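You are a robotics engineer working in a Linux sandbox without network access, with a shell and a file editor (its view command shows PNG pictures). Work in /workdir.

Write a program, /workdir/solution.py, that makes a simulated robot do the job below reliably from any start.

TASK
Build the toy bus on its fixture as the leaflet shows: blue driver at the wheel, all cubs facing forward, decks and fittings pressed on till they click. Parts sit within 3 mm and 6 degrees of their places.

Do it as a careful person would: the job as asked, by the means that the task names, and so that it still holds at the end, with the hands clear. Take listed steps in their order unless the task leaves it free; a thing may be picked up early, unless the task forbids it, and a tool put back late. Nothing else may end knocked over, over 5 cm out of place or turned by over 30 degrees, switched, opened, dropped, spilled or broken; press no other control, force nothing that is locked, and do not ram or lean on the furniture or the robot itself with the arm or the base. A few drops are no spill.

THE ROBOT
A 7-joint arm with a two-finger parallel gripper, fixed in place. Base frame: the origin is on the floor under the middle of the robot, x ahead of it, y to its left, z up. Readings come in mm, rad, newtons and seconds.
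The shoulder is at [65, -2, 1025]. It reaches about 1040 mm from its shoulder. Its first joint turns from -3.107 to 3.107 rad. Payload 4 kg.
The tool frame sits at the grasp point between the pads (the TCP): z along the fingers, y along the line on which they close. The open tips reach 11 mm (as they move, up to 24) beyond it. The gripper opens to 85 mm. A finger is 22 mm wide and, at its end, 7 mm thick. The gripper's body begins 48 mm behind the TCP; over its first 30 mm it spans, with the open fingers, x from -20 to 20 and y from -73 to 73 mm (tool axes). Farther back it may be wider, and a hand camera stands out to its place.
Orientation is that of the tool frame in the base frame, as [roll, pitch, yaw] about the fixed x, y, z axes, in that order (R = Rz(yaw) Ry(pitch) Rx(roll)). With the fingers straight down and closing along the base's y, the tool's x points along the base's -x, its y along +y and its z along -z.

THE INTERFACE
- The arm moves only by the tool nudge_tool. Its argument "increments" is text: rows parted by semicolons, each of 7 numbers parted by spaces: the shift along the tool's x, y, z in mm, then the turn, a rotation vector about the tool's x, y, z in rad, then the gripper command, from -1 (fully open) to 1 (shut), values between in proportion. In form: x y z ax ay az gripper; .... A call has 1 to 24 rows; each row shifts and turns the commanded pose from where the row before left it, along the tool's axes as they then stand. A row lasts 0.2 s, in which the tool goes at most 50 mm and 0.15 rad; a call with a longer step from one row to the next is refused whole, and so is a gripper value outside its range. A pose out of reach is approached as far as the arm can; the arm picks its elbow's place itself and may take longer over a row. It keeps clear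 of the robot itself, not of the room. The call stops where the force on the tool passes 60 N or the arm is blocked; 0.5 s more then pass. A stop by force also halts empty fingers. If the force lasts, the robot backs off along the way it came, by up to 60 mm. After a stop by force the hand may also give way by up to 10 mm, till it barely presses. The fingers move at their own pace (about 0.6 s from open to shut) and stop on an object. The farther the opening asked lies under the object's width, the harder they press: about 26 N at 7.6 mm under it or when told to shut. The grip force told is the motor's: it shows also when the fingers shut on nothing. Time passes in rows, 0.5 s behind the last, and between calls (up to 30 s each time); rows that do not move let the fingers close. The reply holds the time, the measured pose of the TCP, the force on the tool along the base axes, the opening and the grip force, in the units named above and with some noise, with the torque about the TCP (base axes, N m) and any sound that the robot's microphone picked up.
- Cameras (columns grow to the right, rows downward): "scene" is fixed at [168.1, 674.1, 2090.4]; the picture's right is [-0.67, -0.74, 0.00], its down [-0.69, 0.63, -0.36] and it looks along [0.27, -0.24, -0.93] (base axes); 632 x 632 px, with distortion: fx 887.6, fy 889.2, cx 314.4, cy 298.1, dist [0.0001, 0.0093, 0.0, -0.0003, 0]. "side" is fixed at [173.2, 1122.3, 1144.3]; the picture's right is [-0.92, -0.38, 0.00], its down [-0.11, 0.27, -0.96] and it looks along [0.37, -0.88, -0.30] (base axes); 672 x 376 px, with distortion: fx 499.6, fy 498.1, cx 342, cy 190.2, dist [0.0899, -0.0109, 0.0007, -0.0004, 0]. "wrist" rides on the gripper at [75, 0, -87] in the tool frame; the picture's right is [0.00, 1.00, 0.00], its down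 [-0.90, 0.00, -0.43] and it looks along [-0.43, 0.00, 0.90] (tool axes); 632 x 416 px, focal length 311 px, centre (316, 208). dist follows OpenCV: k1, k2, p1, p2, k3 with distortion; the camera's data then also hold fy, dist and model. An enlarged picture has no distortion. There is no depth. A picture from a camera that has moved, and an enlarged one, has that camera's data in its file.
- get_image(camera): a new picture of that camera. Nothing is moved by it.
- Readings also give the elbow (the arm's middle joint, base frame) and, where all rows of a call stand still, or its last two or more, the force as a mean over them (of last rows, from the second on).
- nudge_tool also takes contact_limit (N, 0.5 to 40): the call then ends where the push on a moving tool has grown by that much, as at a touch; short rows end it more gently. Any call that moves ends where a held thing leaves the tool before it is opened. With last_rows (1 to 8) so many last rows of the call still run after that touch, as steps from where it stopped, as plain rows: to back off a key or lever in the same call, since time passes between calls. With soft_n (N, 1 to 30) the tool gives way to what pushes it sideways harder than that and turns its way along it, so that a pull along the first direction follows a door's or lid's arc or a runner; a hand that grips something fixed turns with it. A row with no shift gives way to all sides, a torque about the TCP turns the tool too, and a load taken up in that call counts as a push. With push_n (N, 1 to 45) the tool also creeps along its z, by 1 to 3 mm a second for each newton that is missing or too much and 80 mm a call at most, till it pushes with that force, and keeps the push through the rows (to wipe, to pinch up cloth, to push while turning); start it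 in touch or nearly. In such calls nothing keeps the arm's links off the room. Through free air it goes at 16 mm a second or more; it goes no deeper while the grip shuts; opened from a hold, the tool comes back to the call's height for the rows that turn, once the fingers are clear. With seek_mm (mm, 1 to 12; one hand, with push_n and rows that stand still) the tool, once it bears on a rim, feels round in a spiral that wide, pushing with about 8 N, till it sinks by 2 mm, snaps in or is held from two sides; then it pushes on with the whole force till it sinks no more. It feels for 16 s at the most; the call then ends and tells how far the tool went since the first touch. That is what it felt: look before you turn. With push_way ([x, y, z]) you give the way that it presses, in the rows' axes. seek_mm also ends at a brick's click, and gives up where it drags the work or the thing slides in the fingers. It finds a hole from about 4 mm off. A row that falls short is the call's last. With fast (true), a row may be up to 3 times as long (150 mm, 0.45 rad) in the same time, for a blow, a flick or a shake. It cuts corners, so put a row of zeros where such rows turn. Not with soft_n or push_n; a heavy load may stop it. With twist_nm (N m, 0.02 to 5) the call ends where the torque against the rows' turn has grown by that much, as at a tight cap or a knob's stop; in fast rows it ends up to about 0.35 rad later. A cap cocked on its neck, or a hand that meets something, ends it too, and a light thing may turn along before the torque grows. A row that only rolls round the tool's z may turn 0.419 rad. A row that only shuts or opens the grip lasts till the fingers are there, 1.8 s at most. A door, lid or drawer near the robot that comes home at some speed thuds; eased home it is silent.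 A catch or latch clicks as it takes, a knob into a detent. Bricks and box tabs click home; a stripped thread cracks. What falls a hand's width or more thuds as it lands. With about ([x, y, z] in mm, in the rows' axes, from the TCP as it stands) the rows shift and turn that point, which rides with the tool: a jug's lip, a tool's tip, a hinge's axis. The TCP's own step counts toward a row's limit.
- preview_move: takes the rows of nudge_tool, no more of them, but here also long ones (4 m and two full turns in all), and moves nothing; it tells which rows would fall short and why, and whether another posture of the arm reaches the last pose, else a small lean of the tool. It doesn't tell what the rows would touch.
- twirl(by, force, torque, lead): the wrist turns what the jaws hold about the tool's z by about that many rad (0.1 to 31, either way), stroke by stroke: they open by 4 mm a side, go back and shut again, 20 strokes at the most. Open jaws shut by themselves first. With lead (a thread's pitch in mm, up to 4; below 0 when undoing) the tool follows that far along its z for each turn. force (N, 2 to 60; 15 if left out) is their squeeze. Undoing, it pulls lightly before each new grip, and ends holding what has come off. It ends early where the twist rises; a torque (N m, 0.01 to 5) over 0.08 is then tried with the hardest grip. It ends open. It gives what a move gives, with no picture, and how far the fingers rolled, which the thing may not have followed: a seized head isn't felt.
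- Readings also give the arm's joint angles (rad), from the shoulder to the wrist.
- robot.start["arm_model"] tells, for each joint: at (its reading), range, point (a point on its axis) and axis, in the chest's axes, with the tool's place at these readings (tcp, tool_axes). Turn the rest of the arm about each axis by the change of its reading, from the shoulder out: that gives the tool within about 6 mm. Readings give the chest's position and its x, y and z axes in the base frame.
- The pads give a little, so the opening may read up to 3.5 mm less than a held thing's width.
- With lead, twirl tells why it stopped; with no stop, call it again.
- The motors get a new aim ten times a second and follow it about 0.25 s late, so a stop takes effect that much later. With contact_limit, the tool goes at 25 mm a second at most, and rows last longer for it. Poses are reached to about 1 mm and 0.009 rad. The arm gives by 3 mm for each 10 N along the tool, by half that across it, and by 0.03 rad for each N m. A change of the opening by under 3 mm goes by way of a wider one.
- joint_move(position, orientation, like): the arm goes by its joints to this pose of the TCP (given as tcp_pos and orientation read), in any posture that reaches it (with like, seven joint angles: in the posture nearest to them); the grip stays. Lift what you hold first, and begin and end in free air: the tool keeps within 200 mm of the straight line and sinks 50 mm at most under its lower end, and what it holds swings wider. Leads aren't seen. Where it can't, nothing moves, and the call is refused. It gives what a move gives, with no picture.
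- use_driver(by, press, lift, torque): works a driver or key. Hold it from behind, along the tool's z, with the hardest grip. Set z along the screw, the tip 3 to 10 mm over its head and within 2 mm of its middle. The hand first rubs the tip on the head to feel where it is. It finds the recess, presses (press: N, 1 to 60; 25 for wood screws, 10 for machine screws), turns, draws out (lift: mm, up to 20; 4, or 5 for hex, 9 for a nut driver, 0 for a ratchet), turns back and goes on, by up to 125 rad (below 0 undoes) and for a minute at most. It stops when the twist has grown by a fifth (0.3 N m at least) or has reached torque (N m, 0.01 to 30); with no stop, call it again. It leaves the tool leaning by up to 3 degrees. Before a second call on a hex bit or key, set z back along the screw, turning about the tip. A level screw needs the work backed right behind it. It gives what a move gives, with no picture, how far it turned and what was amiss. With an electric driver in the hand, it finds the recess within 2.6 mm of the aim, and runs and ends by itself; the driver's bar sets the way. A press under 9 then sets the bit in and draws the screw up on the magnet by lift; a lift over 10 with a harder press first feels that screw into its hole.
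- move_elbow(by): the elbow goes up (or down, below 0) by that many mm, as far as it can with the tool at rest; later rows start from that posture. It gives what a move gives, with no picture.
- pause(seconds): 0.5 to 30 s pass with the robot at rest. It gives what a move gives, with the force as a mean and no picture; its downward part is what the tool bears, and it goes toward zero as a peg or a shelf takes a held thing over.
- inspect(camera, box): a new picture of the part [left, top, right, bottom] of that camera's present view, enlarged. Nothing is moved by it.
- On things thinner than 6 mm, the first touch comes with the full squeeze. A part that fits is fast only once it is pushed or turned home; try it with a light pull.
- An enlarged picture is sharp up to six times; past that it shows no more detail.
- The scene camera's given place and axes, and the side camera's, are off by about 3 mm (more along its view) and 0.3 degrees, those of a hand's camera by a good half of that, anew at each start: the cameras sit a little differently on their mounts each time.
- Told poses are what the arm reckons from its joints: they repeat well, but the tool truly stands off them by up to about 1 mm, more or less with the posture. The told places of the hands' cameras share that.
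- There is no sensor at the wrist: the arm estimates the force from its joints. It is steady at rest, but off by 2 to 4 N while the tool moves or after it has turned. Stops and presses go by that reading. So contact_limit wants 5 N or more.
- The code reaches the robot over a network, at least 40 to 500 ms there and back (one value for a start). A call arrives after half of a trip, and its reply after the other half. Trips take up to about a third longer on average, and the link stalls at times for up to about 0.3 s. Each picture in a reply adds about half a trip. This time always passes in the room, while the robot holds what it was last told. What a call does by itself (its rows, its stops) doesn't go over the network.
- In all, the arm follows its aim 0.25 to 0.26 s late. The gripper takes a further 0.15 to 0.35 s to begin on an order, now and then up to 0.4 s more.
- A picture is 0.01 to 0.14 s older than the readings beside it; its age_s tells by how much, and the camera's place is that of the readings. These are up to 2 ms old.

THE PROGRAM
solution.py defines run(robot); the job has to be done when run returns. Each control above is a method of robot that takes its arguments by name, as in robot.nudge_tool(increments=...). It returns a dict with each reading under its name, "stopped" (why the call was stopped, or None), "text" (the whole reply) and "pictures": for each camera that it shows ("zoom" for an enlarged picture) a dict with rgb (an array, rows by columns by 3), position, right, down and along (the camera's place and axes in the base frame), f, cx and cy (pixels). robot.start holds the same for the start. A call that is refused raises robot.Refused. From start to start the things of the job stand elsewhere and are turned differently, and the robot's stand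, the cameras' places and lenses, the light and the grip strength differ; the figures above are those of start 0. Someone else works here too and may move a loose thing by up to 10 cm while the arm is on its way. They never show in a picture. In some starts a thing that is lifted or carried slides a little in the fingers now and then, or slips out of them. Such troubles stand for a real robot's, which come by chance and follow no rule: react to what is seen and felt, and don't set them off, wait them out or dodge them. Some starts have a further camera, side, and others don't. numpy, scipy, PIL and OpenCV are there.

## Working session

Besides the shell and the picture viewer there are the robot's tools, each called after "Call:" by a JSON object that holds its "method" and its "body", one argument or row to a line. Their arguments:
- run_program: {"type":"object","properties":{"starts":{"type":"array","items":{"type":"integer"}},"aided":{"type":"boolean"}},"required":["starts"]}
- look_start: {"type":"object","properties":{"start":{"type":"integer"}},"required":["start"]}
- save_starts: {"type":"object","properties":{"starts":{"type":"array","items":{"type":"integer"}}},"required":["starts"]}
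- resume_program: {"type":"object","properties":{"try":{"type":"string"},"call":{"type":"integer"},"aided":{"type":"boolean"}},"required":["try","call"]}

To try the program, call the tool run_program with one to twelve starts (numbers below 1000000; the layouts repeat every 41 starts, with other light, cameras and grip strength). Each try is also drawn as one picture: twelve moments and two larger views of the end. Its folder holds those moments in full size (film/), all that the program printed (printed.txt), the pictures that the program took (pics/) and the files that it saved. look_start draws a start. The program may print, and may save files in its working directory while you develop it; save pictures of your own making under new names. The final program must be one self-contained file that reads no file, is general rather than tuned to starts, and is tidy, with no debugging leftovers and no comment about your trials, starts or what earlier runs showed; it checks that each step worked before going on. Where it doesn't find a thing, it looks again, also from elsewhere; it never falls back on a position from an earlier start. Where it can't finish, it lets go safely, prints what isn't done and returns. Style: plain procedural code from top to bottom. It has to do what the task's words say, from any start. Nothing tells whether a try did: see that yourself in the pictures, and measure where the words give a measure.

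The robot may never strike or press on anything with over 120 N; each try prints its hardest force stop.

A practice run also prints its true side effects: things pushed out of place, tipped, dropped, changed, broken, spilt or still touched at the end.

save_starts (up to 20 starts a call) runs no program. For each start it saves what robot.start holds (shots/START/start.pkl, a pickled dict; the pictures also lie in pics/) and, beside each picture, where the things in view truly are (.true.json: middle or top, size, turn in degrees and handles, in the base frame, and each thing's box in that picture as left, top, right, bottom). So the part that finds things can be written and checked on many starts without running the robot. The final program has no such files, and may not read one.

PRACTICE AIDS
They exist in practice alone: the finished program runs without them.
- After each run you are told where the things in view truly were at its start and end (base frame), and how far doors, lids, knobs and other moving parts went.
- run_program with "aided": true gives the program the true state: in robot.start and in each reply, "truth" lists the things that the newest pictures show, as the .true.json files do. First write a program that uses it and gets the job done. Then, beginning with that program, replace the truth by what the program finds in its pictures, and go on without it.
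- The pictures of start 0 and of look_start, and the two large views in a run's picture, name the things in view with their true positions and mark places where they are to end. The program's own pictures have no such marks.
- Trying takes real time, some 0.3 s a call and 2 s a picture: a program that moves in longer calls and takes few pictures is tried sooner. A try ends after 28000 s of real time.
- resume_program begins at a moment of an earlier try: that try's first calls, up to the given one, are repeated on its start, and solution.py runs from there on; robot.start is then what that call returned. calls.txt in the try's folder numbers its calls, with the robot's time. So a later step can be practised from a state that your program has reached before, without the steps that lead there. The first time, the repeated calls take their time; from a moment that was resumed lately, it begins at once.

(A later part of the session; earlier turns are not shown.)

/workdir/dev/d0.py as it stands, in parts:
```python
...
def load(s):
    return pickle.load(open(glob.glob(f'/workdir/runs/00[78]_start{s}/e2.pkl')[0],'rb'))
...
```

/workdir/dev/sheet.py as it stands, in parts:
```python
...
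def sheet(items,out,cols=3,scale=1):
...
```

Call:
{"method": "run_program", "body": {
  "starts": [34,70,71,72,73,74,75,76,77,78,79,80]
}}

```text
start 34: the program ran to its end; ended at 1311 s after 716 calls; force stops 0; side effects: none; picture: runs/041_start34/film.png
truly, at the start (base frame, mm): bus chassis middle [356.0, 273.0, 750.0], turned -90.0 degrees; ballast weight middle [413.0, 471.0, 746.0], turned -76.0 degrees; wheel set middle [465.0, -14.0, 763.0], turned -90.0 degrees; wheel set middle [465.0, -76.0, 763.0], turned -90.0 degrees; windscreen middle [428.0, 210.0, 755.0], turned 101.0 degrees; blue driver cub middle [720.0, 328.0, 761.0], turned -37.0 degrees; green passenger cub middle [691.0, 272.0, 761.0], turned 104.0 degrees; green passenger cub middle [676.0, 98.0, 761.0], turned 0.0 degrees; orange passenger cub middle [553.0, -9.0, 761.0], turned 108.0 degrees; orange passenger cub middle [675.0, 34.0, 761.0], turned 151.0 degrees; orange passenger cub middle [701.0, -58.0, 761.0], turned -98.0 degrees; lower deck middle [550.0, 436.0, 759.0], turned -122.0 degrees; steering wheel middle [492.0, 294.0, 748.0], turned -31.0 degrees; deck pillar middle [595.0, 314.0, 765.0], turned -24.0 degrees; deck pillar middle [445.0, 115.0, 765.0], turned 121.0 degrees; deck pillar middle [674.0, 166.0, 765.0], turned 174.0 degrees
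truly, at the end (base frame, mm): bus chassis middle [550.0, 190.0, 766.0], turned -90.0 degrees; ballast weight middle [550.0, 191.0, 770.0], turned -90.0 degrees; wheel set middle [550.0, 242.0, 771.0], turned 90.0 degrees; wheel set middle [549.0, 138.0, 771.0], turned 90.0 degrees; windscreen middle [550.0, 159.0, 859.0], turned 90.0 degrees; blue driver cub middle [551.0, 172.0, 803.0], turned 1.0 degrees; green passenger cub middle [550.0, 206.0, 803.0], turned 0.0 degrees; green passenger cub middle [551.0, 241.0, 803.0], turned 0.0 degrees; orange passenger cub middle [549.0, 245.0, 861.0], turned 1.0 degrees; orange passenger cub middle [550.0, 211.0, 861.0], turned 0.0 degrees; orange passenger cub middle [550.0, 179.0, 861.0], turned 0.0 degrees; lower deck middle [550.0, 190.0, 783.0], turned -90.0 degrees; steering wheel middle [550.0, 149.0, 802.0], turned 30.0 degrees; deck pillar middle [531.0, 146.0, 819.0], turned -84.0 degrees; deck pillar middle [569.0, 266.0, 819.0], turned 147.0 degrees; deck pillar middle [531.0, 266.0, 819.0], turned 141.0 degrees
The bus is built.

start 70: the program ran to its end; ended at 1344 s after 760 calls; force stops 0; side effects: none; picture: runs/041_start70/film.png
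truly, at the start (base frame, mm): bus chassis middle [407.0, 270.0, 750.0], turned -96.0 degrees; ballast weight middle [323.0, -93.0, 746.0], turned 114.0 degrees; wheel set middle [415.0, -64.0, 763.0], turned -90.0 degrees; wheel set middle [415.0, -126.0, 763.0], turned -90.0 degrees; windscreen middle [267.0, 220.0, 755.0], turned -14.0 degrees; blue driver cub middle [566.0, 111.0, 761.0], turned 6.0 degrees; green passenger cub middle [585.0, 209.0, 761.0], turned -63.0 degrees; green passenger cub middle [650.0, 160.0, 761.0], turned 163.0 degrees; orange passenger cub middle [618.0, 60.0, 761.0], turned 82.0 degrees; orange passenger cub middle [584.0, -31.0, 761.0], turned 91.0 degrees; orange passenger cub middle [523.0, -139.0, 761.0], turned 3.0 degrees; lower deck middle [490.0, 394.0, 759.0], turned -93.0 degrees; steering wheel middle [417.0, 107.0, 748.0], turned -70.0 degrees; deck pillar middle [418.0, 47.0, 765.0], turned 108.0 degrees; deck pillar middle [625.0, 14.0, 765.0], turned -166.0 degrees; deck pillar middle [405.0, -206.0, 765.0], turned 178.0 degrees
truly, at the end (base frame, mm): bus chassis middle [501.0, 140.0, 766.0], turned -90.0 degrees; ballast weight middle [501.0, 141.0, 770.0], turned -90.0 degrees; wheel set middle [501.0, 192.0, 771.0], turned 90.0 degrees; wheel set middle [502.0, 88.0, 771.0], turned 90.0 degrees; windscreen middle [501.0, 109.0, 859.0], turned 91.0 degrees; blue driver cub middle [500.0, 122.0, 803.0], turned 1.0 degrees; green passenger cub middle [500.0, 192.0, 803.0], turned -1.0 degrees; green passenger cub middle [500.0, 156.0, 803.0], turned 0.0 degrees; orange passenger cub middle [501.0, 195.0, 861.0], turned 0.0 degrees; orange passenger cub middle [501.0, 162.0, 861.0], turned 0.0 degrees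; orange passenger cub middle [501.0, 128.0, 861.0], turned 0.0 degrees; lower deck middle [501.0, 140.0, 783.0], turned -90.0 degrees; steering wheel middle [501.0, 99.0, 802.0], turned -90.0 degrees; deck pillar middle [481.0, 216.0, 819.0], turned 83.0 degrees; deck pillar middle [519.0, 216.0, 819.0], turned -136.0 degrees; deck pillar middle [482.0, 96.0, 819.0], turned -179.0 degrees
The bus is built.

start 71: the program ran to its end; ended at 1295 s after 733 calls; force stops 0; side effects: none; picture: runs/041_start71/film.png
truly, at the start (base frame, mm): bus chassis middle [646.0, 357.0, 750.0], turned -83.0 degrees; ballast weight middle [328.0, -1.0, 746.0], turned 151.0 degrees; wheel set middle [415.0, -64.0, 763.0], turned -90.0 degrees; wheel set middle [415.0, -126.0, 763.0], turned -90.0 degrees; windscreen middle [676.0, 127.0, 755.0], turned -180.0 degrees; blue driver cub middle [658.0, 206.0, 761.0], turned 165.0 degrees; green passenger cub middle [574.0, 156.0, 761.0], turned -128.0 degrees; green passenger cub middle [501.0, -22.0, 761.0], turned -56.0 degrees; orange passenger cub middle [623.0, 145.0, 761.0], turned -11.0 degrees; orange passenger cub middle [644.0, -71.0, 761.0], turned 102.0 degrees; orange passenger cub middle [580.0, -121.0, 761.0], turned 152.0 degrees; lower deck middle [425.0, 414.0, 759.0], turned 89.0 degrees; steering wheel middle [442.0, 259.0, 748.0], turned 133.0 degrees; deck pillar middle [587.0, 97.0, 765.0], turned 97.0 degrees; deck pillar middle [588.0, -46.0, 765.0], turned 87.0 degrees; deck pillar middle [652.0, 51.0, 765.0], turned -5.0 degrees
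truly, at the end (base frame, mm): bus chassis middle [501.0, 140.0, 766.0], turned -90.0 degrees; ballast weight middle [501.0, 140.0, 770.0], turned -90.0 degrees; wheel set middle [500.0, 192.0, 771.0], turned 90.0 degrees; wheel set middle [501.0, 89.0, 771.0], turned 90.0 degrees; windscreen middle [501.0, 110.0, 859.0], turned -90.0 degrees; blue driver cub middle [501.0, 122.0, 803.0], turned 0.0 degrees; green passenger cub middle [501.0, 192.0, 803.0], turned 0.0 degrees; green passenger cub middle [501.0, 157.0, 803.0], turned 1.0 degrees; orange passenger cub middle [501.0, 195.0, 861.0], turned 0.0 degrees; orange passenger cub middle [501.0, 162.0, 861.0], turned 0.0 degrees; orange passenger cub middle [500.0, 129.0, 861.0], turned 0.0 degrees; lower deck middle [501.0, 140.0, 783.0], turned -90.0 degrees; steering wheel middle [501.0, 99.0, 802.0], turned 150.0 degrees; deck pillar middle [481.0, 216.0, 819.0], turned 64.0 degrees; deck pillar middle [482.0, 96.0, 819.0], turned 54.0 degrees; deck pillar middle [519.0, 216.0, 819.0], turned 31.0 degrees
The bus is built.

start 72: the program ran to its end; ended at 1353 s after 747 calls; force stops 0; side effects: none; picture: runs/041_start72/film.png
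truly, at the start (base frame, mm): bus chassis middle [379.0, 431.0, 750.0], turned -5.0 degrees; ballast weight middle [434.0, 203.0, 746.0], turned 30.0 degrees; wheel set middle [465.0, -14.0, 763.0], turned -90.0 degrees; wheel set middle [465.0, -76.0, 763.0], turned -90.0 degrees; windscreen middle [712.0, 299.0, 755.0], turned -33.0 degrees; blue driver cub middle [584.0, 346.0, 761.0], turned 87.0 degrees; green passenger cub middle [625.0, 189.0, 761.0], turned -172.0 degrees; green passenger cub middle [619.0, 116.0, 761.0], turned -75.0 degrees; orange passenger cub middle [692.0, 86.0, 761.0], turned -91.0 degrees; orange passenger cub middle [666.0, -4.0, 761.0], turned 76.0 degrees; orange passenger cub middle [719.0, -90.0, 761.0], turned -155.0 degrees; lower deck middle [525.0, 436.0, 759.0], turned 93.0 degrees; steering wheel middle [449.0, 127.0, 748.0], turned 67.0 degrees; deck pillar middle [574.0, -50.0, 765.0], turned -97.0 degrees; deck pillar middle [508.0, -160.0, 765.0], turned -160.0 degrees; deck pillar middle [697.0, 42.0, 765.0], turned 45.0 degrees
truly, at the end (base frame, mm): bus chassis middle [550.0, 190.0, 766.0], turned -90.0 degrees; ballast weight middle [550.0, 190.0, 770.0], turned 90.0 degrees; wheel set middle [550.0, 242.0, 771.0], turned 90.0 degrees; wheel set middle [550.0, 138.0, 771.0], turned 90.0 degrees; windscreen middle [550.0, 159.0, 859.0], turned 89.0 degrees; blue driver cub middle [551.0, 172.0, 803.0], turned 0.0 degrees; green passenger cub middle [550.0, 242.0, 803.0], turned -1.0 degrees; green passenger cub middle [550.0, 207.0, 803.0], turned 1.0 degrees; orange passenger cub middle [550.0, 179.0, 861.0], turned -1.0 degrees; orange passenger cub middle [551.0, 244.0, 861.0], turned 0.0 degrees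; orange passenger cub middle [550.0, 212.0, 861.0], turned 2.0 degrees; lower deck middle [550.0, 190.0, 783.0], turned -90.0 degrees; steering wheel middle [550.0, 149.0, 802.0], turned 30.0 degrees; deck pillar middle [531.0, 146.0, 819.0], turned -127.0 degrees; deck pillar middle [569.0, 146.0, 819.0], turned -108.0 degrees; deck pillar middle [531.0, 266.0, 819.0], turned 20.0 degrees
The bus is built.

start 73: the program ran to its end; ended at 1411 s after 747 calls; force stops 0; side effects: none; picture: runs/041_start73/film.png
truly, at the start (base frame, mm): bus chassis middle [271.0, 536.0, 750.0], turned -116.0 degrees; ballast weight middle [257.0, 157.0, 746.0], turned -33.0 degrees; wheel set middle [365.0, 36.0, 763.0], turned -90.0 degrees; wheel set middle [365.0, -26.0, 763.0], turned -90.0 degrees; windscreen middle [306.0, 279.0, 755.0], turned 139.0 degrees; blue driver cub middle [580.0, 266.0, 761.0], turned -111.0 degrees; green passenger cub middle [538.0, 320.0, 761.0], turned 92.0 degrees; green passenger cub middle [516.0, 230.0, 761.0], turned -73.0 degrees; orange passenger cub middle [572.0, 48.0, 761.0], turned -163.0 degrees; orange passenger cub middle [620.0, 105.0, 761.0], turned -122.0 degrees; orange passenger cub middle [557.0, 95.0, 761.0], turned 33.0 degrees; lower deck middle [405.0, 561.0, 759.0], turned -109.0 degrees; steering wheel middle [389.0, 368.0, 748.0], turned -41.0 degrees; deck pillar middle [459.0, -79.0, 765.0], turned -144.0 degrees; deck pillar middle [540.0, 147.0, 765.0], turned -67.0 degrees; deck pillar middle [456.0, -20.0, 765.0], turned 148.0 degrees
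truly, at the end (base frame, mm): bus chassis middle [450.0, 240.0, 766.0], turned -90.0 degrees; ballast weight middle [450.0, 241.0, 770.0], turned 90.0 degrees; wheel set middle [450.0, 293.0, 771.0], turned -90.0 degrees; wheel set middle [449.0, 189.0, 771.0], turned 90.0 degrees; windscreen middle [450.0, 210.0, 859.0], turned 90.0 degrees; blue driver cub middle [450.0, 222.0, 803.0], turned 0.0 degrees; green passenger cub middle [450.0, 256.0, 803.0], turned 0.0 degrees; green passenger cub middle [450.0, 292.0, 803.0], turned 1.0 degrees; orange passenger cub middle [450.0, 262.0, 861.0], turned -2.0 degrees; orange passenger cub middle [450.0, 295.0, 861.0], turned 0.0 degrees; orange passenger cub middle [451.0, 229.0, 861.0], turned -1.0 degrees; lower deck middle [450.0, 240.0, 783.0], turned -90.0 degrees; steering wheel middle [450.0, 199.0, 802.0], turned 151.0 degrees; deck pillar middle [469.0, 196.0, 819.0], turned -114.0 degrees; deck pillar middle [469.0, 316.0, 819.0], turned -69.0 degrees; deck pillar middle [431.0, 196.0, 819.0], turned 152.0 degrees
The bus is built.

start 74: the program ran to its end; ended at 1737 s after 823 calls; force stops 0; side effects: none; picture: runs/041_start74/film.png
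truly, at the start (base frame, mm): bus chassis middle [333.0, 591.0, 750.0], turned 126.0 degrees; ballast weight middle [606.0, 331.0, 746.0], turned 98.0 degrees; wheel set middle [415.0, 136.0, 763.0], turned -90.0 degrees; wheel set middle [415.0, 74.0, 763.0], turned -90.0 degrees; windscreen middle [323.0, 412.0, 755.0], turned -15.0 degrees; blue driver cub middle [575.0, 385.0, 761.0], turned -152.0 degrees; green passenger cub middle [673.0, 328.0, 761.0], turned 8.0 degrees; green passenger cub middle [655.0, 242.0, 761.0], turned 31.0 degrees; orange passenger cub middle [578.0, 161.0, 761.0], turned 165.0 degrees; orange passenger cub middle [585.0, 103.0, 761.0], turned 111.0 degrees; orange passenger cub middle [473.0, 192.0, 761.0], turned 105.0 degrees; lower deck middle [469.0, 712.0, 759.0], turned -106.0 degrees; steering wheel middle [396.0, 263.0, 748.0], turned -117.0 degrees; deck pillar middle [374.0, 323.0, 765.0], turned 8.0 degrees; deck pillar middle [573.0, -16.0, 765.0], turned 166.0 degrees; deck pillar middle [671.0, 101.0, 765.0], turned -97.0 degrees
truly, at the end (base frame, mm): bus chassis middle [500.0, 340.0, 766.0], turned -90.0 degrees; ballast weight middle [500.0, 341.0, 770.0], turned 90.0 degrees; wheel set middle [500.0, 392.0, 771.0], turned -89.0 degrees; wheel set middle [501.0, 289.0, 771.0], turned -90.0 degrees; windscreen middle [500.0, 310.0, 859.0], turned 90.0 degrees; blue driver cub middle [501.0, 322.0, 803.0], turned 1.0 degrees; green passenger cub middle [500.0, 392.0, 803.0], turned 1.0 degrees; green passenger cub middle [500.0, 357.0, 803.0], turned 0.0 degrees; orange passenger cub middle [500.0, 362.0, 861.0], turned 1.0 degrees; orange passenger cub middle [501.0, 329.0, 861.0], turned -1.0 degrees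; orange passenger cub middle [500.0, 394.0, 861.0], turned 0.0 degrees; lower deck middle [500.0, 340.0, 783.0], turned -90.0 degrees; steering wheel middle [501.0, 299.0, 802.0], turned 150.0 degrees; deck pillar middle [481.0, 416.0, 819.0], turned 41.0 degrees; deck pillar middle [520.0, 296.0, 819.0], turned -160.0 degrees; deck pillar middle [482.0, 296.0, 819.0], turned -21.0 degrees
Setback: the windscreen doesn't go into its place
Setback: the cub doesn't sit right
The bus is built.

start 75: the program ran to its end; ended at 1301 s after 707 calls; force stops 0; side effects: none; picture: runs/041_start75/film.png
truly, at the start (base frame, mm): bus chassis middle [356.0, 273.0, 750.0], turned -90.0 degrees; ballast weight middle [413.0, 471.0, 746.0], turned -76.0 degrees; wheel set middle [465.0, -14.0, 763.0], turned -90.0 degrees; wheel set middle [465.0, -76.0, 763.0], turned -90.0 degrees; windscreen middle [428.0, 210.0, 755.0], turned 101.0 degrees; blue driver cub middle [720.0, 328.0, 761.0], turned -37.0 degrees; green passenger cub middle [691.0, 272.0, 761.0], turned 104.0 degrees; green passenger cub middle [676.0, 98.0, 761.0], turned 0.0 degrees; orange passenger cub middle [553.0, -9.0, 761.0], turned 108.0 degrees; orange passenger cub middle [675.0, 34.0, 761.0], turned 151.0 degrees; orange passenger cub middle [701.0, -58.0, 761.0], turned -98.0 degrees; lower deck middle [550.0, 436.0, 759.0], turned -122.0 degrees; steering wheel middle [492.0, 294.0, 748.0], turned -31.0 degrees; deck pillar middle [595.0, 314.0, 765.0], turned -24.0 degrees; deck pillar middle [445.0, 115.0, 765.0], turned 121.0 degrees; deck pillar middle [674.0, 166.0, 765.0], turned 174.0 degrees
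truly, at the end (base frame, mm): bus chassis middle [551.0, 190.0, 766.0], turned -90.0 degrees; ballast weight middle [551.0, 191.0, 770.0], turned -90.0 degrees; wheel set middle [551.0, 243.0, 771.0], turned 90.0 degrees; wheel set middle [550.0, 138.0, 771.0], turned 90.0 degrees; windscreen middle [551.0, 160.0, 859.0], turned 90.0 degrees; blue driver cub middle [551.0, 172.0, 803.0], turned 1.0 degrees; green passenger cub middle [551.0, 207.0, 803.0], turned 0.0 degrees; green passenger cub middle [550.0, 241.0, 803.0], turned 1.0 degrees; orange passenger cub middle [551.0, 245.0, 861.0], turned 1.0 degrees; orange passenger cub middle [551.0, 212.0, 861.0], turned 0.0 degrees; orange passenger cub middle [550.0, 178.0, 861.0], turned 0.0 degrees; lower deck middle [551.0, 190.0, 783.0], turned -90.0 degrees; steering wheel middle [551.0, 149.0, 802.0], turned 31.0 degrees; deck pillar middle [532.0, 146.0, 819.0], turned -51.0 degrees; deck pillar middle [569.0, 266.0, 819.0], turned 124.0 degrees; deck pillar middle [531.0, 266.0, 819.0], turned 142.0 degrees
The bus is built.

start 76: the program ran to its end; ended at 1631 s after 882 calls; force stops 0; side effects: none; picture: runs/041_start76/film.png
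truly, at the start (base frame, mm): bus chassis middle [430.0, 433.0, 750.0], turned -144.0 degrees; ballast weight middle [506.0, 168.0, 746.0], turned 155.0 degrees; wheel set middle [515.0, -64.0, 763.0], turned -90.0 degrees; wheel set middle [515.0, -126.0, 763.0], turned -90.0 degrees; windscreen middle [737.0, 435.0, 755.0], turned -51.0 degrees; blue driver cub middle [668.0, 198.0, 761.0], turned -5.0 degrees; green passenger cub middle [712.0, 170.0, 761.0], turned 9.0 degrees; green passenger cub middle [731.0, 30.0, 761.0], turned -114.0 degrees; orange passenger cub middle [698.0, -18.0, 761.0], turned -159.0 degrees; orange passenger cub middle [634.0, -3.0, 761.0], turned -23.0 degrees; orange passenger cub middle [618.0, -140.0, 761.0], turned -149.0 degrees; lower deck middle [583.0, 430.0, 759.0], turned 72.0 degrees; steering wheel middle [446.0, 309.0, 748.0], turned 127.0 degrees; deck pillar middle [631.0, -198.0, 765.0], turned 92.0 degrees; deck pillar middle [680.0, -109.0, 765.0], turned 121.0 degrees; deck pillar middle [734.0, -95.0, 765.0], turned 144.0 degrees
truly, at the end (base frame, mm): bus chassis middle [601.0, 140.0, 766.0], turned -90.0 degrees; ballast weight middle [601.0, 140.0, 770.0], turned -90.0 degrees; wheel set middle [601.0, 192.0, 771.0], turned 90.0 degrees; wheel set middle [601.0, 88.0, 771.0], turned 90.0 degrees; windscreen middle [601.0, 109.0, 859.0], turned 90.0 degrees; blue driver cub middle [600.0, 121.0, 803.0], turned 1.0 degrees; green passenger cub middle [601.0, 192.0, 803.0], turned 0.0 degrees; green passenger cub middle [601.0, 156.0, 803.0], turned 0.0 degrees; orange passenger cub middle [601.0, 161.0, 861.0], turned 0.0 degrees; orange passenger cub middle [600.0, 194.0, 861.0], turned 0.0 degrees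; orange passenger cub middle [601.0, 128.0, 861.0], turned -1.0 degrees; lower deck middle [601.0, 140.0, 783.0], turned -90.0 degrees; steering wheel middle [600.0, 99.0, 802.0], turned 29.0 degrees; deck pillar middle [581.0, 96.0, 819.0], turned 121.0 degrees; deck pillar middle [582.0, 216.0, 819.0], turned 95.0 degrees; deck pillar middle [620.0, 216.0, 819.0], turned 173.0 degrees
Setback: the arm was stopped in row 2: the held thing left the tool; the commanded pose is now the measured one
Setback: the arm was stopped in row 7: the held thing left the tool; the commanded pose is now the measured one
The bus is built.

start 77: the program ran to its end; ended at 2224 s after 1026 calls; force stops 0; side effects: none; picture: runs/041_start77/film.png
truly, at the start (base frame, mm): bus chassis middle [455.0, 553.0, 750.0], turned -121.0 degrees; ballast weight middle [655.0, 365.0, 746.0], turned -3.0 degrees; wheel set middle [515.0, 36.0, 763.0], turned -90.0 degrees; wheel set middle [515.0, -26.0, 763.0], turned -90.0 degrees; windscreen middle [524.0, 341.0, 755.0], turned 78.0 degrees; blue driver cub middle [667.0, 456.0, 761.0], turned 178.0 degrees; green passenger cub middle [675.0, 190.0, 761.0], turned 47.0 degrees; green passenger cub middle [722.0, 308.0, 761.0], turned -128.0 degrees; orange passenger cub middle [767.0, 176.0, 761.0], turned 40.0 degrees; orange passenger cub middle [663.0, -15.0, 761.0], turned -20.0 degrees; orange passenger cub middle [623.0, 88.0, 761.0], turned -29.0 degrees; lower deck middle [566.0, 526.0, 759.0], turned -88.0 degrees; steering wheel middle [475.0, 257.0, 748.0], turned 153.0 degrees; deck pillar middle [532.0, -120.0, 765.0], turned -17.0 degrees; deck pillar middle [595.0, 10.0, 765.0], turned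 68.0 degrees; deck pillar middle [665.0, 319.0, 765.0], turned -136.0 degrees
truly, at the end (base frame, mm): bus chassis middle [600.0, 240.0, 766.0], turned -90.0 degrees; ballast weight middle [600.0, 240.0, 770.0], turned -90.0 degrees; wheel set middle [600.0, 292.0, 771.0], turned -90.0 degrees; wheel set middle [599.0, 188.0, 771.0], turned 90.0 degrees; windscreen middle [600.0, 210.0, 859.0], turned 90.0 degrees; blue driver cub middle [600.0, 222.0, 803.0], turned -1.0 degrees; green passenger cub middle [601.0, 292.0, 803.0], turned 0.0 degrees; green passenger cub middle [600.0, 257.0, 803.0], turned 0.0 degrees; orange passenger cub middle [600.0, 262.0, 861.0], turned -1.0 degrees; orange passenger cub middle [600.0, 229.0, 861.0], turned -1.0 degrees; orange passenger cub middle [600.0, 295.0, 861.0], turned 0.0 degrees; lower deck middle [600.0, 240.0, 783.0], turned -90.0 degrees; steering wheel middle [600.0, 199.0, 802.0], turned 149.0 degrees; deck pillar middle [619.0, 196.0, 819.0], turned 15.0 degrees; deck pillar middle [581.0, 196.0, 819.0], turned 34.0 degrees; deck pillar middle [620.0, 316.0, 819.0], turned -100.0 degrees
Setback: the flower has been moved
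Setback: the arm was stopped in row 10: the held thing left the tool; the commanded pose is now the measured one
Setback: the arm was stopped in row 15: the held thing left the tool; the commanded pose is now the measured one
Setback: the arm was stopped in row 10: the held thing left the tool; the commanded pose is now the measured one
Setback: the arm was stopped in row 8: the held thing left the tool; the commanded pose is now the measured one
The bus is built.

start 78: the program ran to its end; ended at 1589 s after 792 calls; force stops 0; side effects: none; picture: runs/041_start78/film.png
truly, at the start (base frame, mm): bus chassis middle [347.0, 521.0, 750.0], turned -89.0 degrees; ballast weight middle [246.0, 428.0, 746.0], turned -111.0 degrees; wheel set middle [365.0, 36.0, 763.0], turned -90.0 degrees; wheel set middle [365.0, -26.0, 763.0], turned -90.0 degrees; windscreen middle [359.0, 194.0, 755.0], turned 93.0 degrees; blue driver cub middle [553.0, 222.0, 761.0], turned 127.0 degrees; green passenger cub middle [614.0, 140.0, 761.0], turned -34.0 degrees; green passenger cub middle [611.0, 236.0, 761.0], turned -63.0 degrees; orange passenger cub middle [529.0, 139.0, 761.0], turned -29.0 degrees; orange passenger cub middle [479.0, 93.0, 761.0], turned -46.0 degrees; orange passenger cub middle [527.0, -8.0, 761.0], turned -174.0 degrees; lower deck middle [427.0, 497.0, 759.0], turned -91.0 degrees; steering wheel middle [377.0, 246.0, 748.0], turned 19.0 degrees; deck pillar middle [604.0, -10.0, 765.0], turned 15.0 degrees; deck pillar middle [551.0, 68.0, 765.0], turned 162.0 degrees; deck pillar middle [415.0, 118.0, 765.0], turned 174.0 degrees
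truly, at the end (base frame, mm): bus chassis middle [450.0, 240.0, 766.0], turned -90.0 degrees; ballast weight middle [450.0, 241.0, 770.0], turned -90.0 degrees; wheel set middle [449.0, 293.0, 771.0], turned -90.0 degrees; wheel set middle [450.0, 188.0, 771.0], turned 90.0 degrees; windscreen middle [450.0, 209.0, 859.0], turned 90.0 degrees; blue driver cub middle [449.0, 221.0, 803.0], turned -1.0 degrees; green passenger cub middle [449.0, 257.0, 803.0], turned 0.0 degrees; green passenger cub middle [449.0, 292.0, 803.0], turned 0.0 degrees; orange passenger cub middle [449.0, 261.0, 861.0], turned 2.0 degrees; orange passenger cub middle [449.0, 295.0, 861.0], turned 0.0 degrees; orange passenger cub middle [449.0, 229.0, 861.0], turned 0.0 degrees; lower deck middle [450.0, 240.0, 783.0], turned -90.0 degrees; steering wheel middle [450.0, 199.0, 802.0], turned 30.0 degrees; deck pillar middle [431.0, 196.0, 819.0], turned -15.0 degrees; deck pillar middle [469.0, 316.0, 819.0], turned -171.0 degrees; deck pillar middle [431.0, 316.0, 819.0], turned -125.0 degrees
Setback: the cub has been moved
The bus is built.

start 79: the program ran to its end; ended at 1744 s after 885 calls; force stops 0; side effects: none; picture: runs/041_start79/film.png
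truly, at the start (base frame, mm): bus chassis middle [411.0, 535.0, 750.0], turned -57.0 degrees; ballast weight middle [686.0, 299.0, 746.0], turned -147.0 degrees; wheel set middle [465.0, 36.0, 763.0], turned -90.0 degrees; wheel set middle [465.0, -26.0, 763.0], turned -90.0 degrees; windscreen middle [738.0, 218.0, 755.0], turned 22.0 degrees; blue driver cub middle [612.0, 268.0, 761.0], turned -121.0 degrees; green passenger cub middle [659.0, 195.0, 761.0], turned 10.0 degrees; green passenger cub middle [600.0, 9.0, 761.0], turned 148.0 degrees; orange passenger cub middle [612.0, 125.0, 761.0], turned -55.0 degrees; orange passenger cub middle [677.0, 116.0, 761.0], turned 130.0 degrees; orange passenger cub middle [677.0, 11.0, 761.0], turned 175.0 degrees; lower deck middle [572.0, 478.0, 759.0], turned -112.0 degrees; steering wheel middle [407.0, 212.0, 748.0], turned -79.0 degrees; deck pillar middle [490.0, 363.0, 765.0], turned -162.0 degrees; deck pillar middle [612.0, 198.0, 765.0], turned 129.0 degrees; deck pillar middle [742.0, 88.0, 765.0], turned -82.0 degrees
truly, at the end (base frame, mm): bus chassis middle [551.0, 240.0, 766.0], turned -90.0 degrees; ballast weight middle [551.0, 241.0, 770.0], turned -90.0 degrees; wheel set middle [550.0, 293.0, 771.0], turned -90.0 degrees; wheel set middle [551.0, 188.0, 771.0], turned -90.0 degrees; windscreen middle [551.0, 210.0, 859.0], turned 90.0 degrees; blue driver cub middle [551.0, 222.0, 803.0], turned 0.0 degrees; green passenger cub middle [551.0, 292.0, 803.0], turned 0.0 degrees; green passenger cub middle [551.0, 257.0, 803.0], turned 0.0 degrees; orange passenger cub middle [550.0, 262.0, 861.0], turned -1.0 degrees; orange passenger cub middle [551.0, 295.0, 861.0], turned 0.0 degrees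; orange passenger cub middle [551.0, 229.0, 861.0], turned -1.0 degrees; lower deck middle [551.0, 240.0, 783.0], turned -90.0 degrees; steering wheel middle [551.0, 199.0, 802.0], turned -91.0 degrees; deck pillar middle [570.0, 316.0, 819.0], turned -137.0 degrees; deck pillar middle [532.0, 316.0, 819.0], turned -141.0 degrees; deck pillar middle [570.0, 196.0, 819.0], turned -51.0 degrees
Setback: the arm was stopped in row 12: the held thing left the tool; the commanded pose is now the measured one
Setback: the cub doesn't go into its place
The bus is built.

start 80: the program ran to its end; ended at 1481 s after 790 calls; force stops 0; side effects: none; picture: runs/041_start80/film.png
truly, at the start (base frame, mm): bus chassis middle [391.0, 576.0, 750.0], turned -23.0 degrees; ballast weight middle [472.0, 271.0, 746.0], turned 83.0 degrees; wheel set middle [465.0, 86.0, 763.0], turned -90.0 degrees; wheel set middle [465.0, 24.0, 763.0], turned -90.0 degrees; windscreen middle [432.0, 218.0, 755.0], turned -126.0 degrees; blue driver cub middle [638.0, 351.0, 761.0], turned -82.0 degrees; green passenger cub middle [656.0, 267.0, 761.0], turned 130.0 degrees; green passenger cub middle [649.0, 203.0, 761.0], turned -88.0 degrees; orange passenger cub middle [643.0, 155.0, 761.0], turned -51.0 degrees; orange passenger cub middle [561.0, 145.0, 761.0], turned 71.0 degrees; orange passenger cub middle [632.0, 102.0, 761.0], turned 107.0 degrees; lower deck middle [537.0, 523.0, 759.0], turned -93.0 degrees; steering wheel middle [420.0, 442.0, 748.0], turned 84.0 degrees; deck pillar middle [609.0, 399.0, 765.0], turned 97.0 degrees; deck pillar middle [418.0, 148.0, 765.0], turned 165.0 degrees; deck pillar middle [648.0, -24.0, 765.0], turned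 -145.0 degrees
truly, at the end (base frame, mm): bus chassis middle [551.0, 290.0, 766.0], turned -90.0 degrees; ballast weight middle [551.0, 291.0, 770.0], turned 90.0 degrees; wheel set middle [551.0, 342.0, 771.0], turned -90.0 degrees; wheel set middle [551.0, 239.0, 771.0], turned -90.0 degrees; windscreen middle [551.0, 259.0, 859.0], turned -90.0 degrees; blue driver cub middle [551.0, 271.0, 803.0], turned 0.0 degrees; green passenger cub middle [551.0, 307.0, 803.0], turned 1.0 degrees; green passenger cub middle [550.0, 341.0, 803.0], turned 0.0 degrees; orange passenger cub middle [551.0, 311.0, 861.0], turned 0.0 degrees; orange passenger cub middle [551.0, 345.0, 861.0], turned 0.0 degrees; orange passenger cub middle [551.0, 279.0, 861.0], turned 0.0 degrees; lower deck middle [551.0, 290.0, 783.0], turned -90.0 degrees; steering wheel middle [551.0, 249.0, 802.0], turned 31.0 degrees; deck pillar middle [532.0, 366.0, 819.0], turned 162.0 degrees; deck pillar middle [570.0, 366.0, 819.0], turned 163.0 degrees; deck pillar middle [570.0, 246.0, 819.0], turned -112.0 degrees
Setback: the cub doesn't go into its place
The bus is built.
```

```bash
cd /workdir && cat > dev/ends.py <<'E'
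exec(open('/workdir/dev/lib1.py').read())
import sys
def pics(s): return sorted(glob.glob(f'/workdir/runs/041_start{s}/pics/*.png'),key=lambda f:int(f.split('/')[-1].split('_')[0]))
FIX={34:(550,190),70:(501,140),71:(501,140),72:(550,190),73:(450,240),74:(500,340),75:(551,190),76:(601,140),77:(600,240),78:(450,240),79:(551,240),80:(551,290)}
for name,ss in (('e1',(34,70,71,72,73,74)),('e2',(75,76,77,78,79,80))):
    it=[]
    for s in ss:
        fs=[f for f in pics(s) if f.endswith('zoom.png')]
        for f in fs[-2:]: it.append((f'{s} '+f.split('/')[-1],cv2.imread(f)[:,:,::-1].copy()))
    sheet(it,f'/workdir/dev/{name}.png',4,0.75)
E
python dev/ends.py
```

```text
(no output)
```

View /workdir/dev/e1.png

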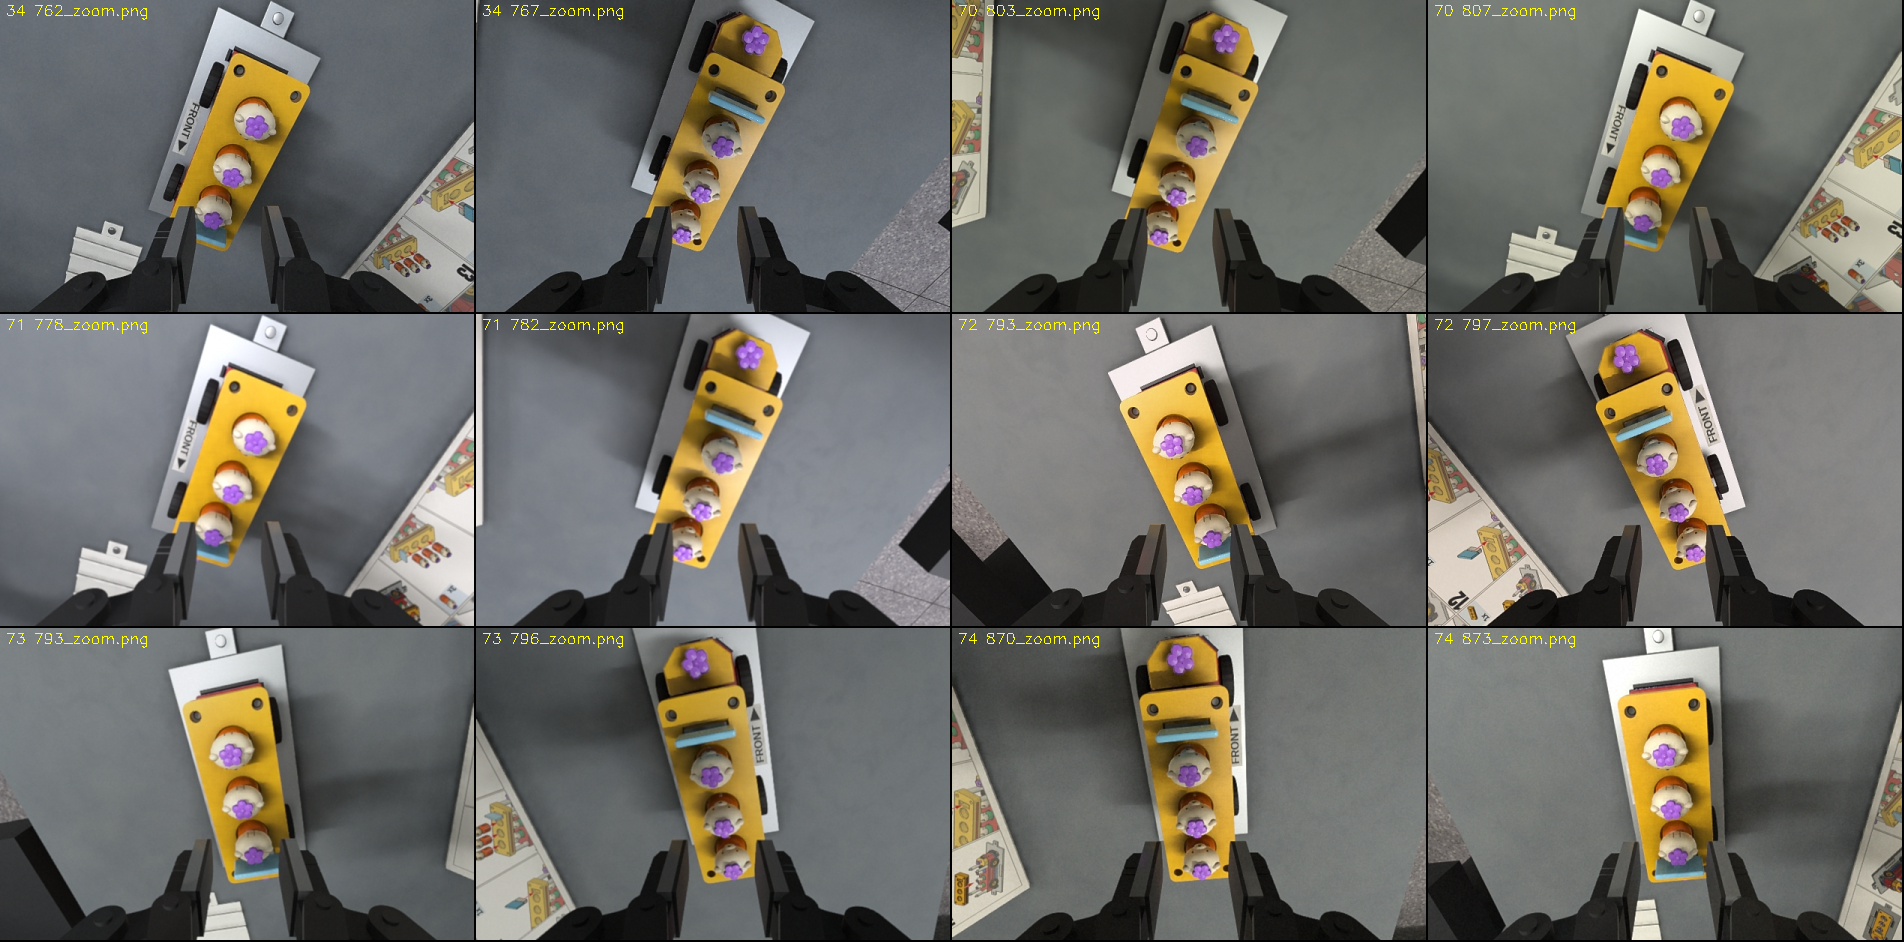

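View /workdir/dev/e2.png

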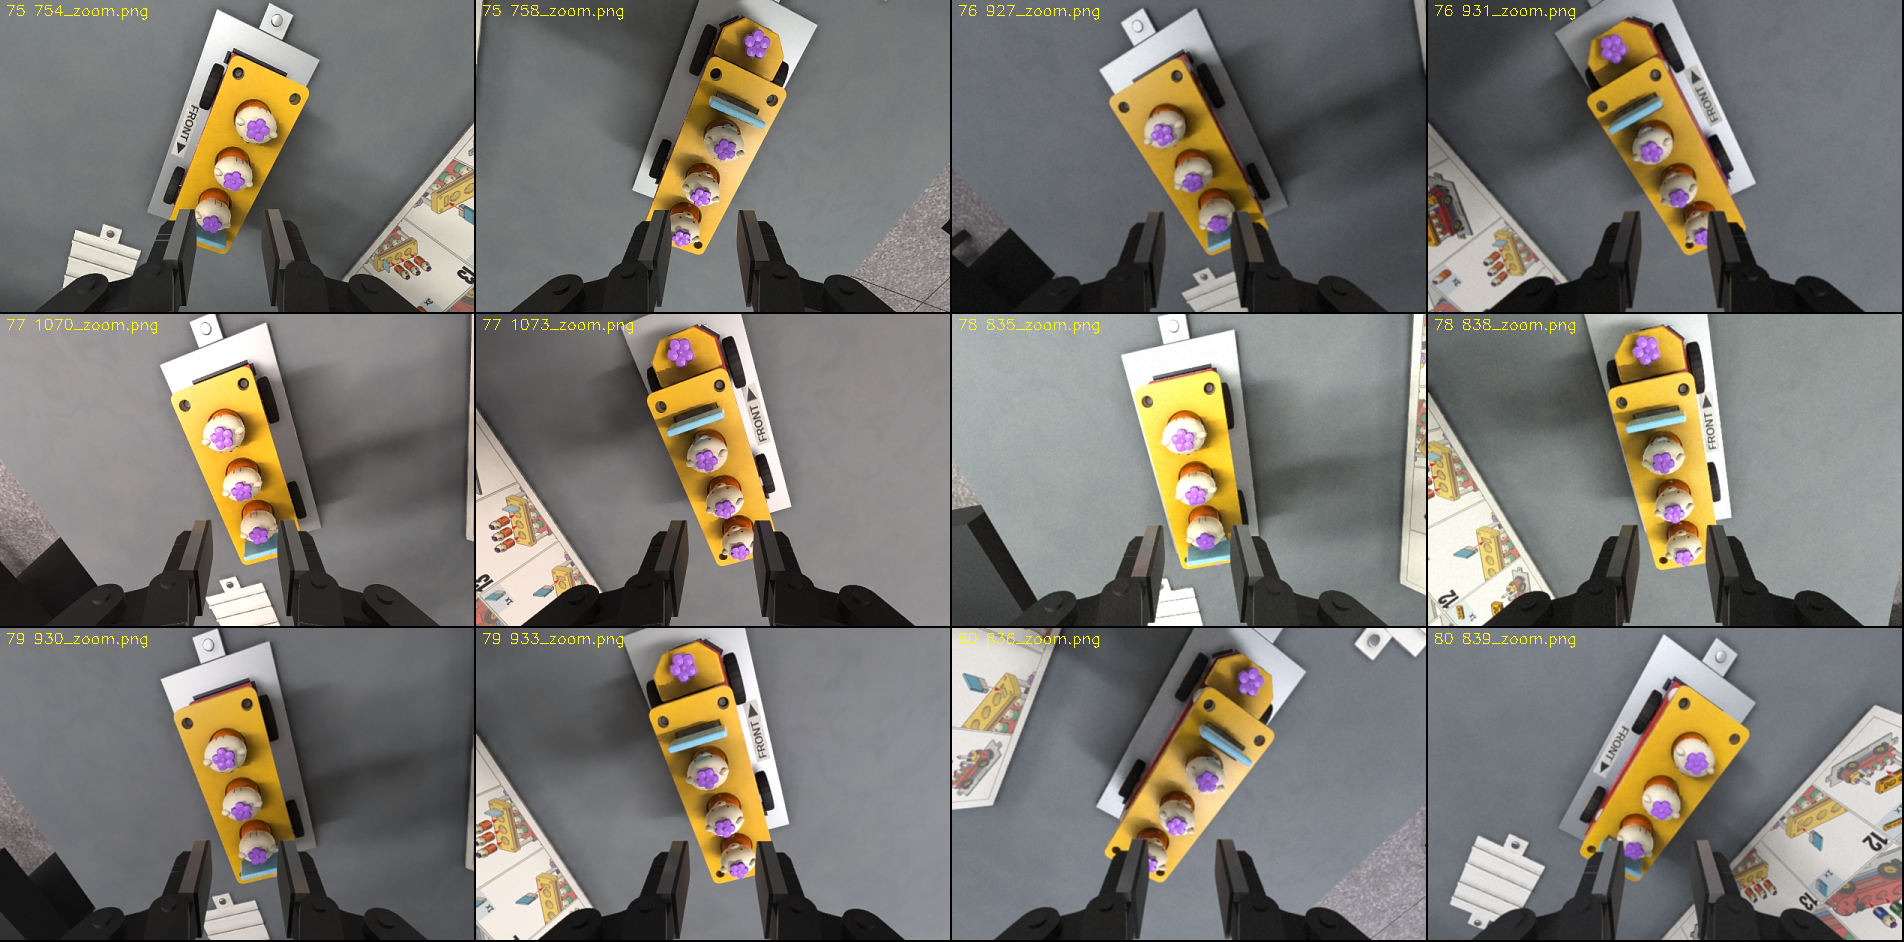

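```bash
cd /workdir && md5sum solution.py runs/041_start80/solution.py dev/final_041.py; grep -n -i "start [0-9]\|debug\|TODO\|earlier run\|trial" solution.py; grep -n "print(" solution.py; python - <<'E'
exec(open('/workdir/dev/lib1.py').read())
it=[]
for s in (34,70,71,72,73,74,75,76,77,78,79,80):
    f=sorted(glob.glob(f'/workdir/runs/041_start{s}/film/*'))[-1]
    it.append((str(s),cv2.imread(f)[:260,120:520,::-1].copy()))
fs=sorted(glob.glob('/workdir/runs/041_start34/pics/*_zoom.png'),key=lambda f:int(f.split('/')[-1].split('_')[0]))
for f in fs:
    n=int(f.split('/')[-1].split('_')[0])
    if 195<n<222 and json.load(open(f[:-3]+'json'))['position'][2]<1500:
        it.append(('34 '+str(n),cv2.resize(cv2.imread(f)[:,:,::-1],(400,260))))
sheet(it[:16],'/workdir/dev/m1.png',4,1.1)
E
```

```text
6d4eb61649f50e6842b0d020cff6a95f  solution.py
6d4eb61649f50e6842b0d020cff6a95f  runs/041_start80/solution.py
6d4eb61649f50e6842b0d020cff6a95f  dev/final_041.py
2072:    print("Not done: " + ", ".join(undone) if undone else "The bus is built.")
2095:            print("Setback:", setback)
```

View /workdir/dev/m1.png

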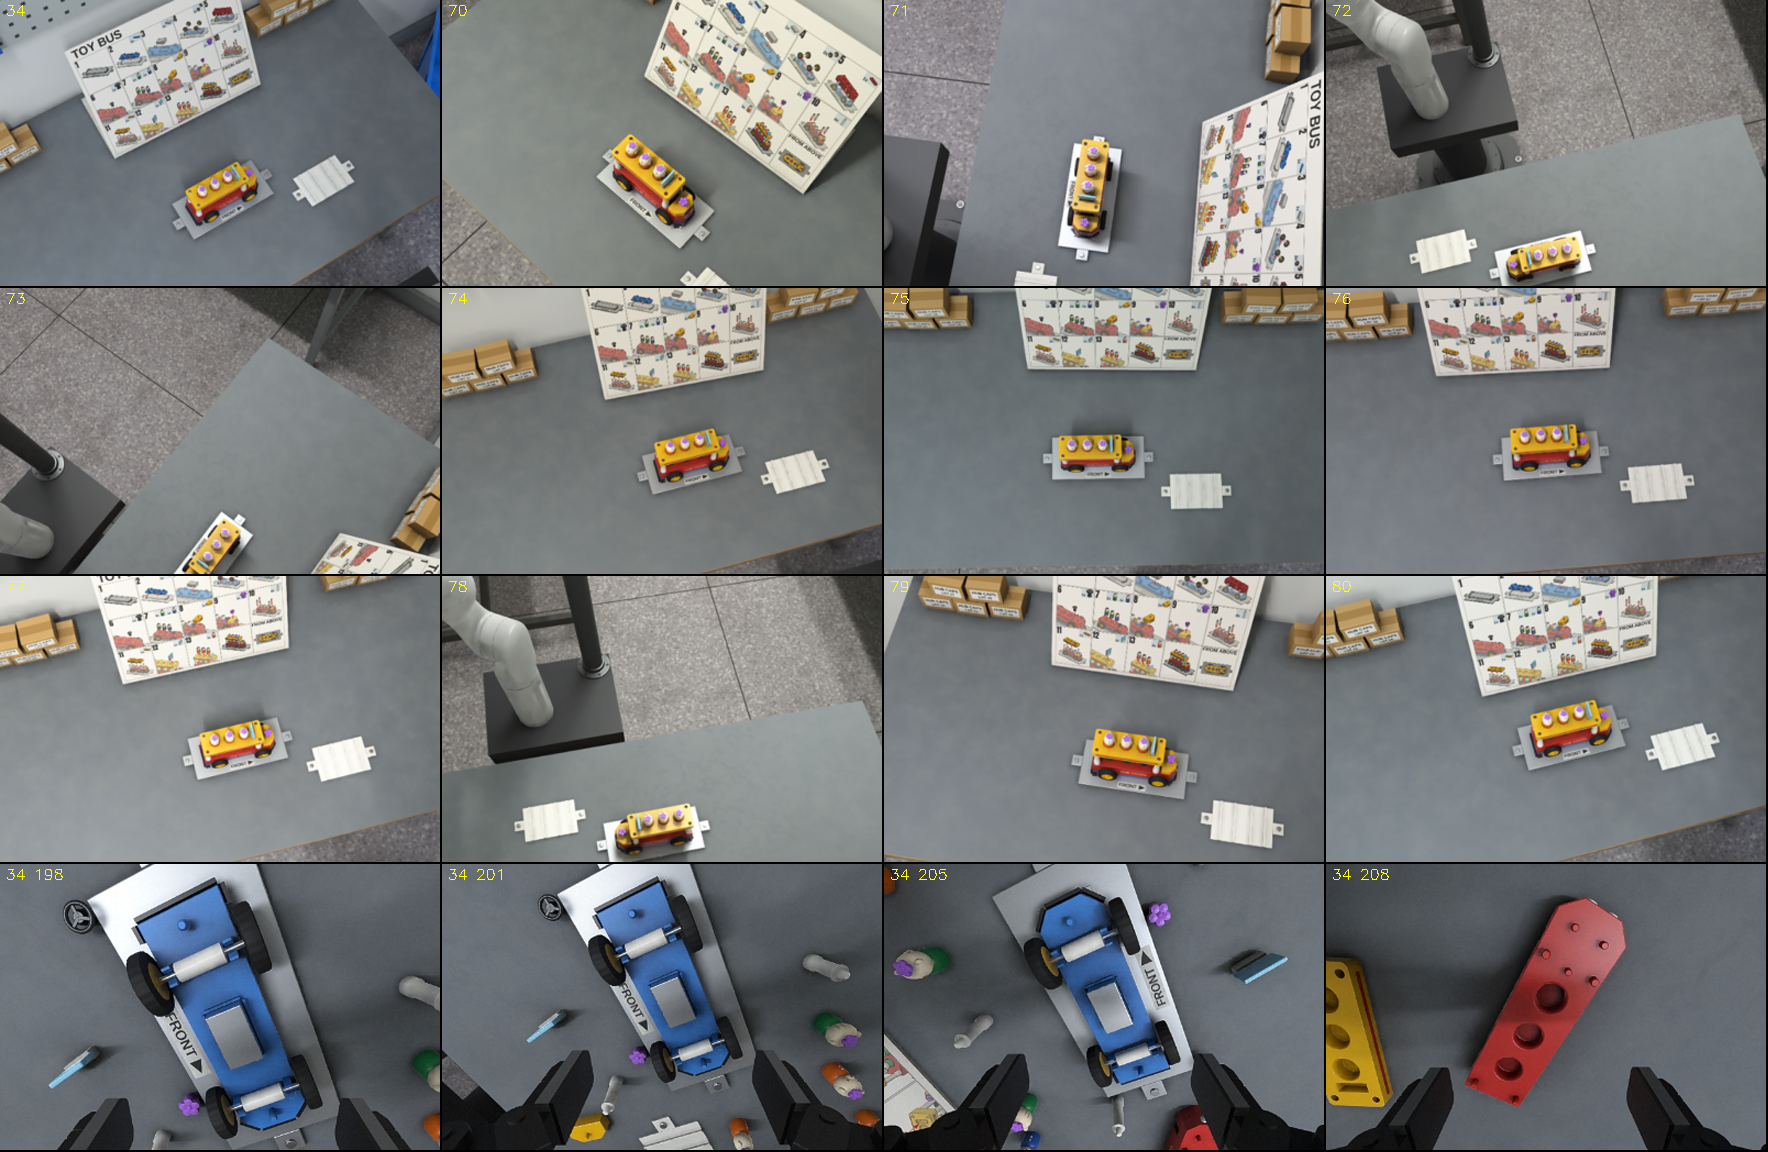

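Call:
{"method": "save_starts", "body": {
  "starts": [34]
}}

```text
shots/34: start.pkl, pics/000_scene.true.json, pics/000_wrist.true.json, pics/000_side.true.json
```

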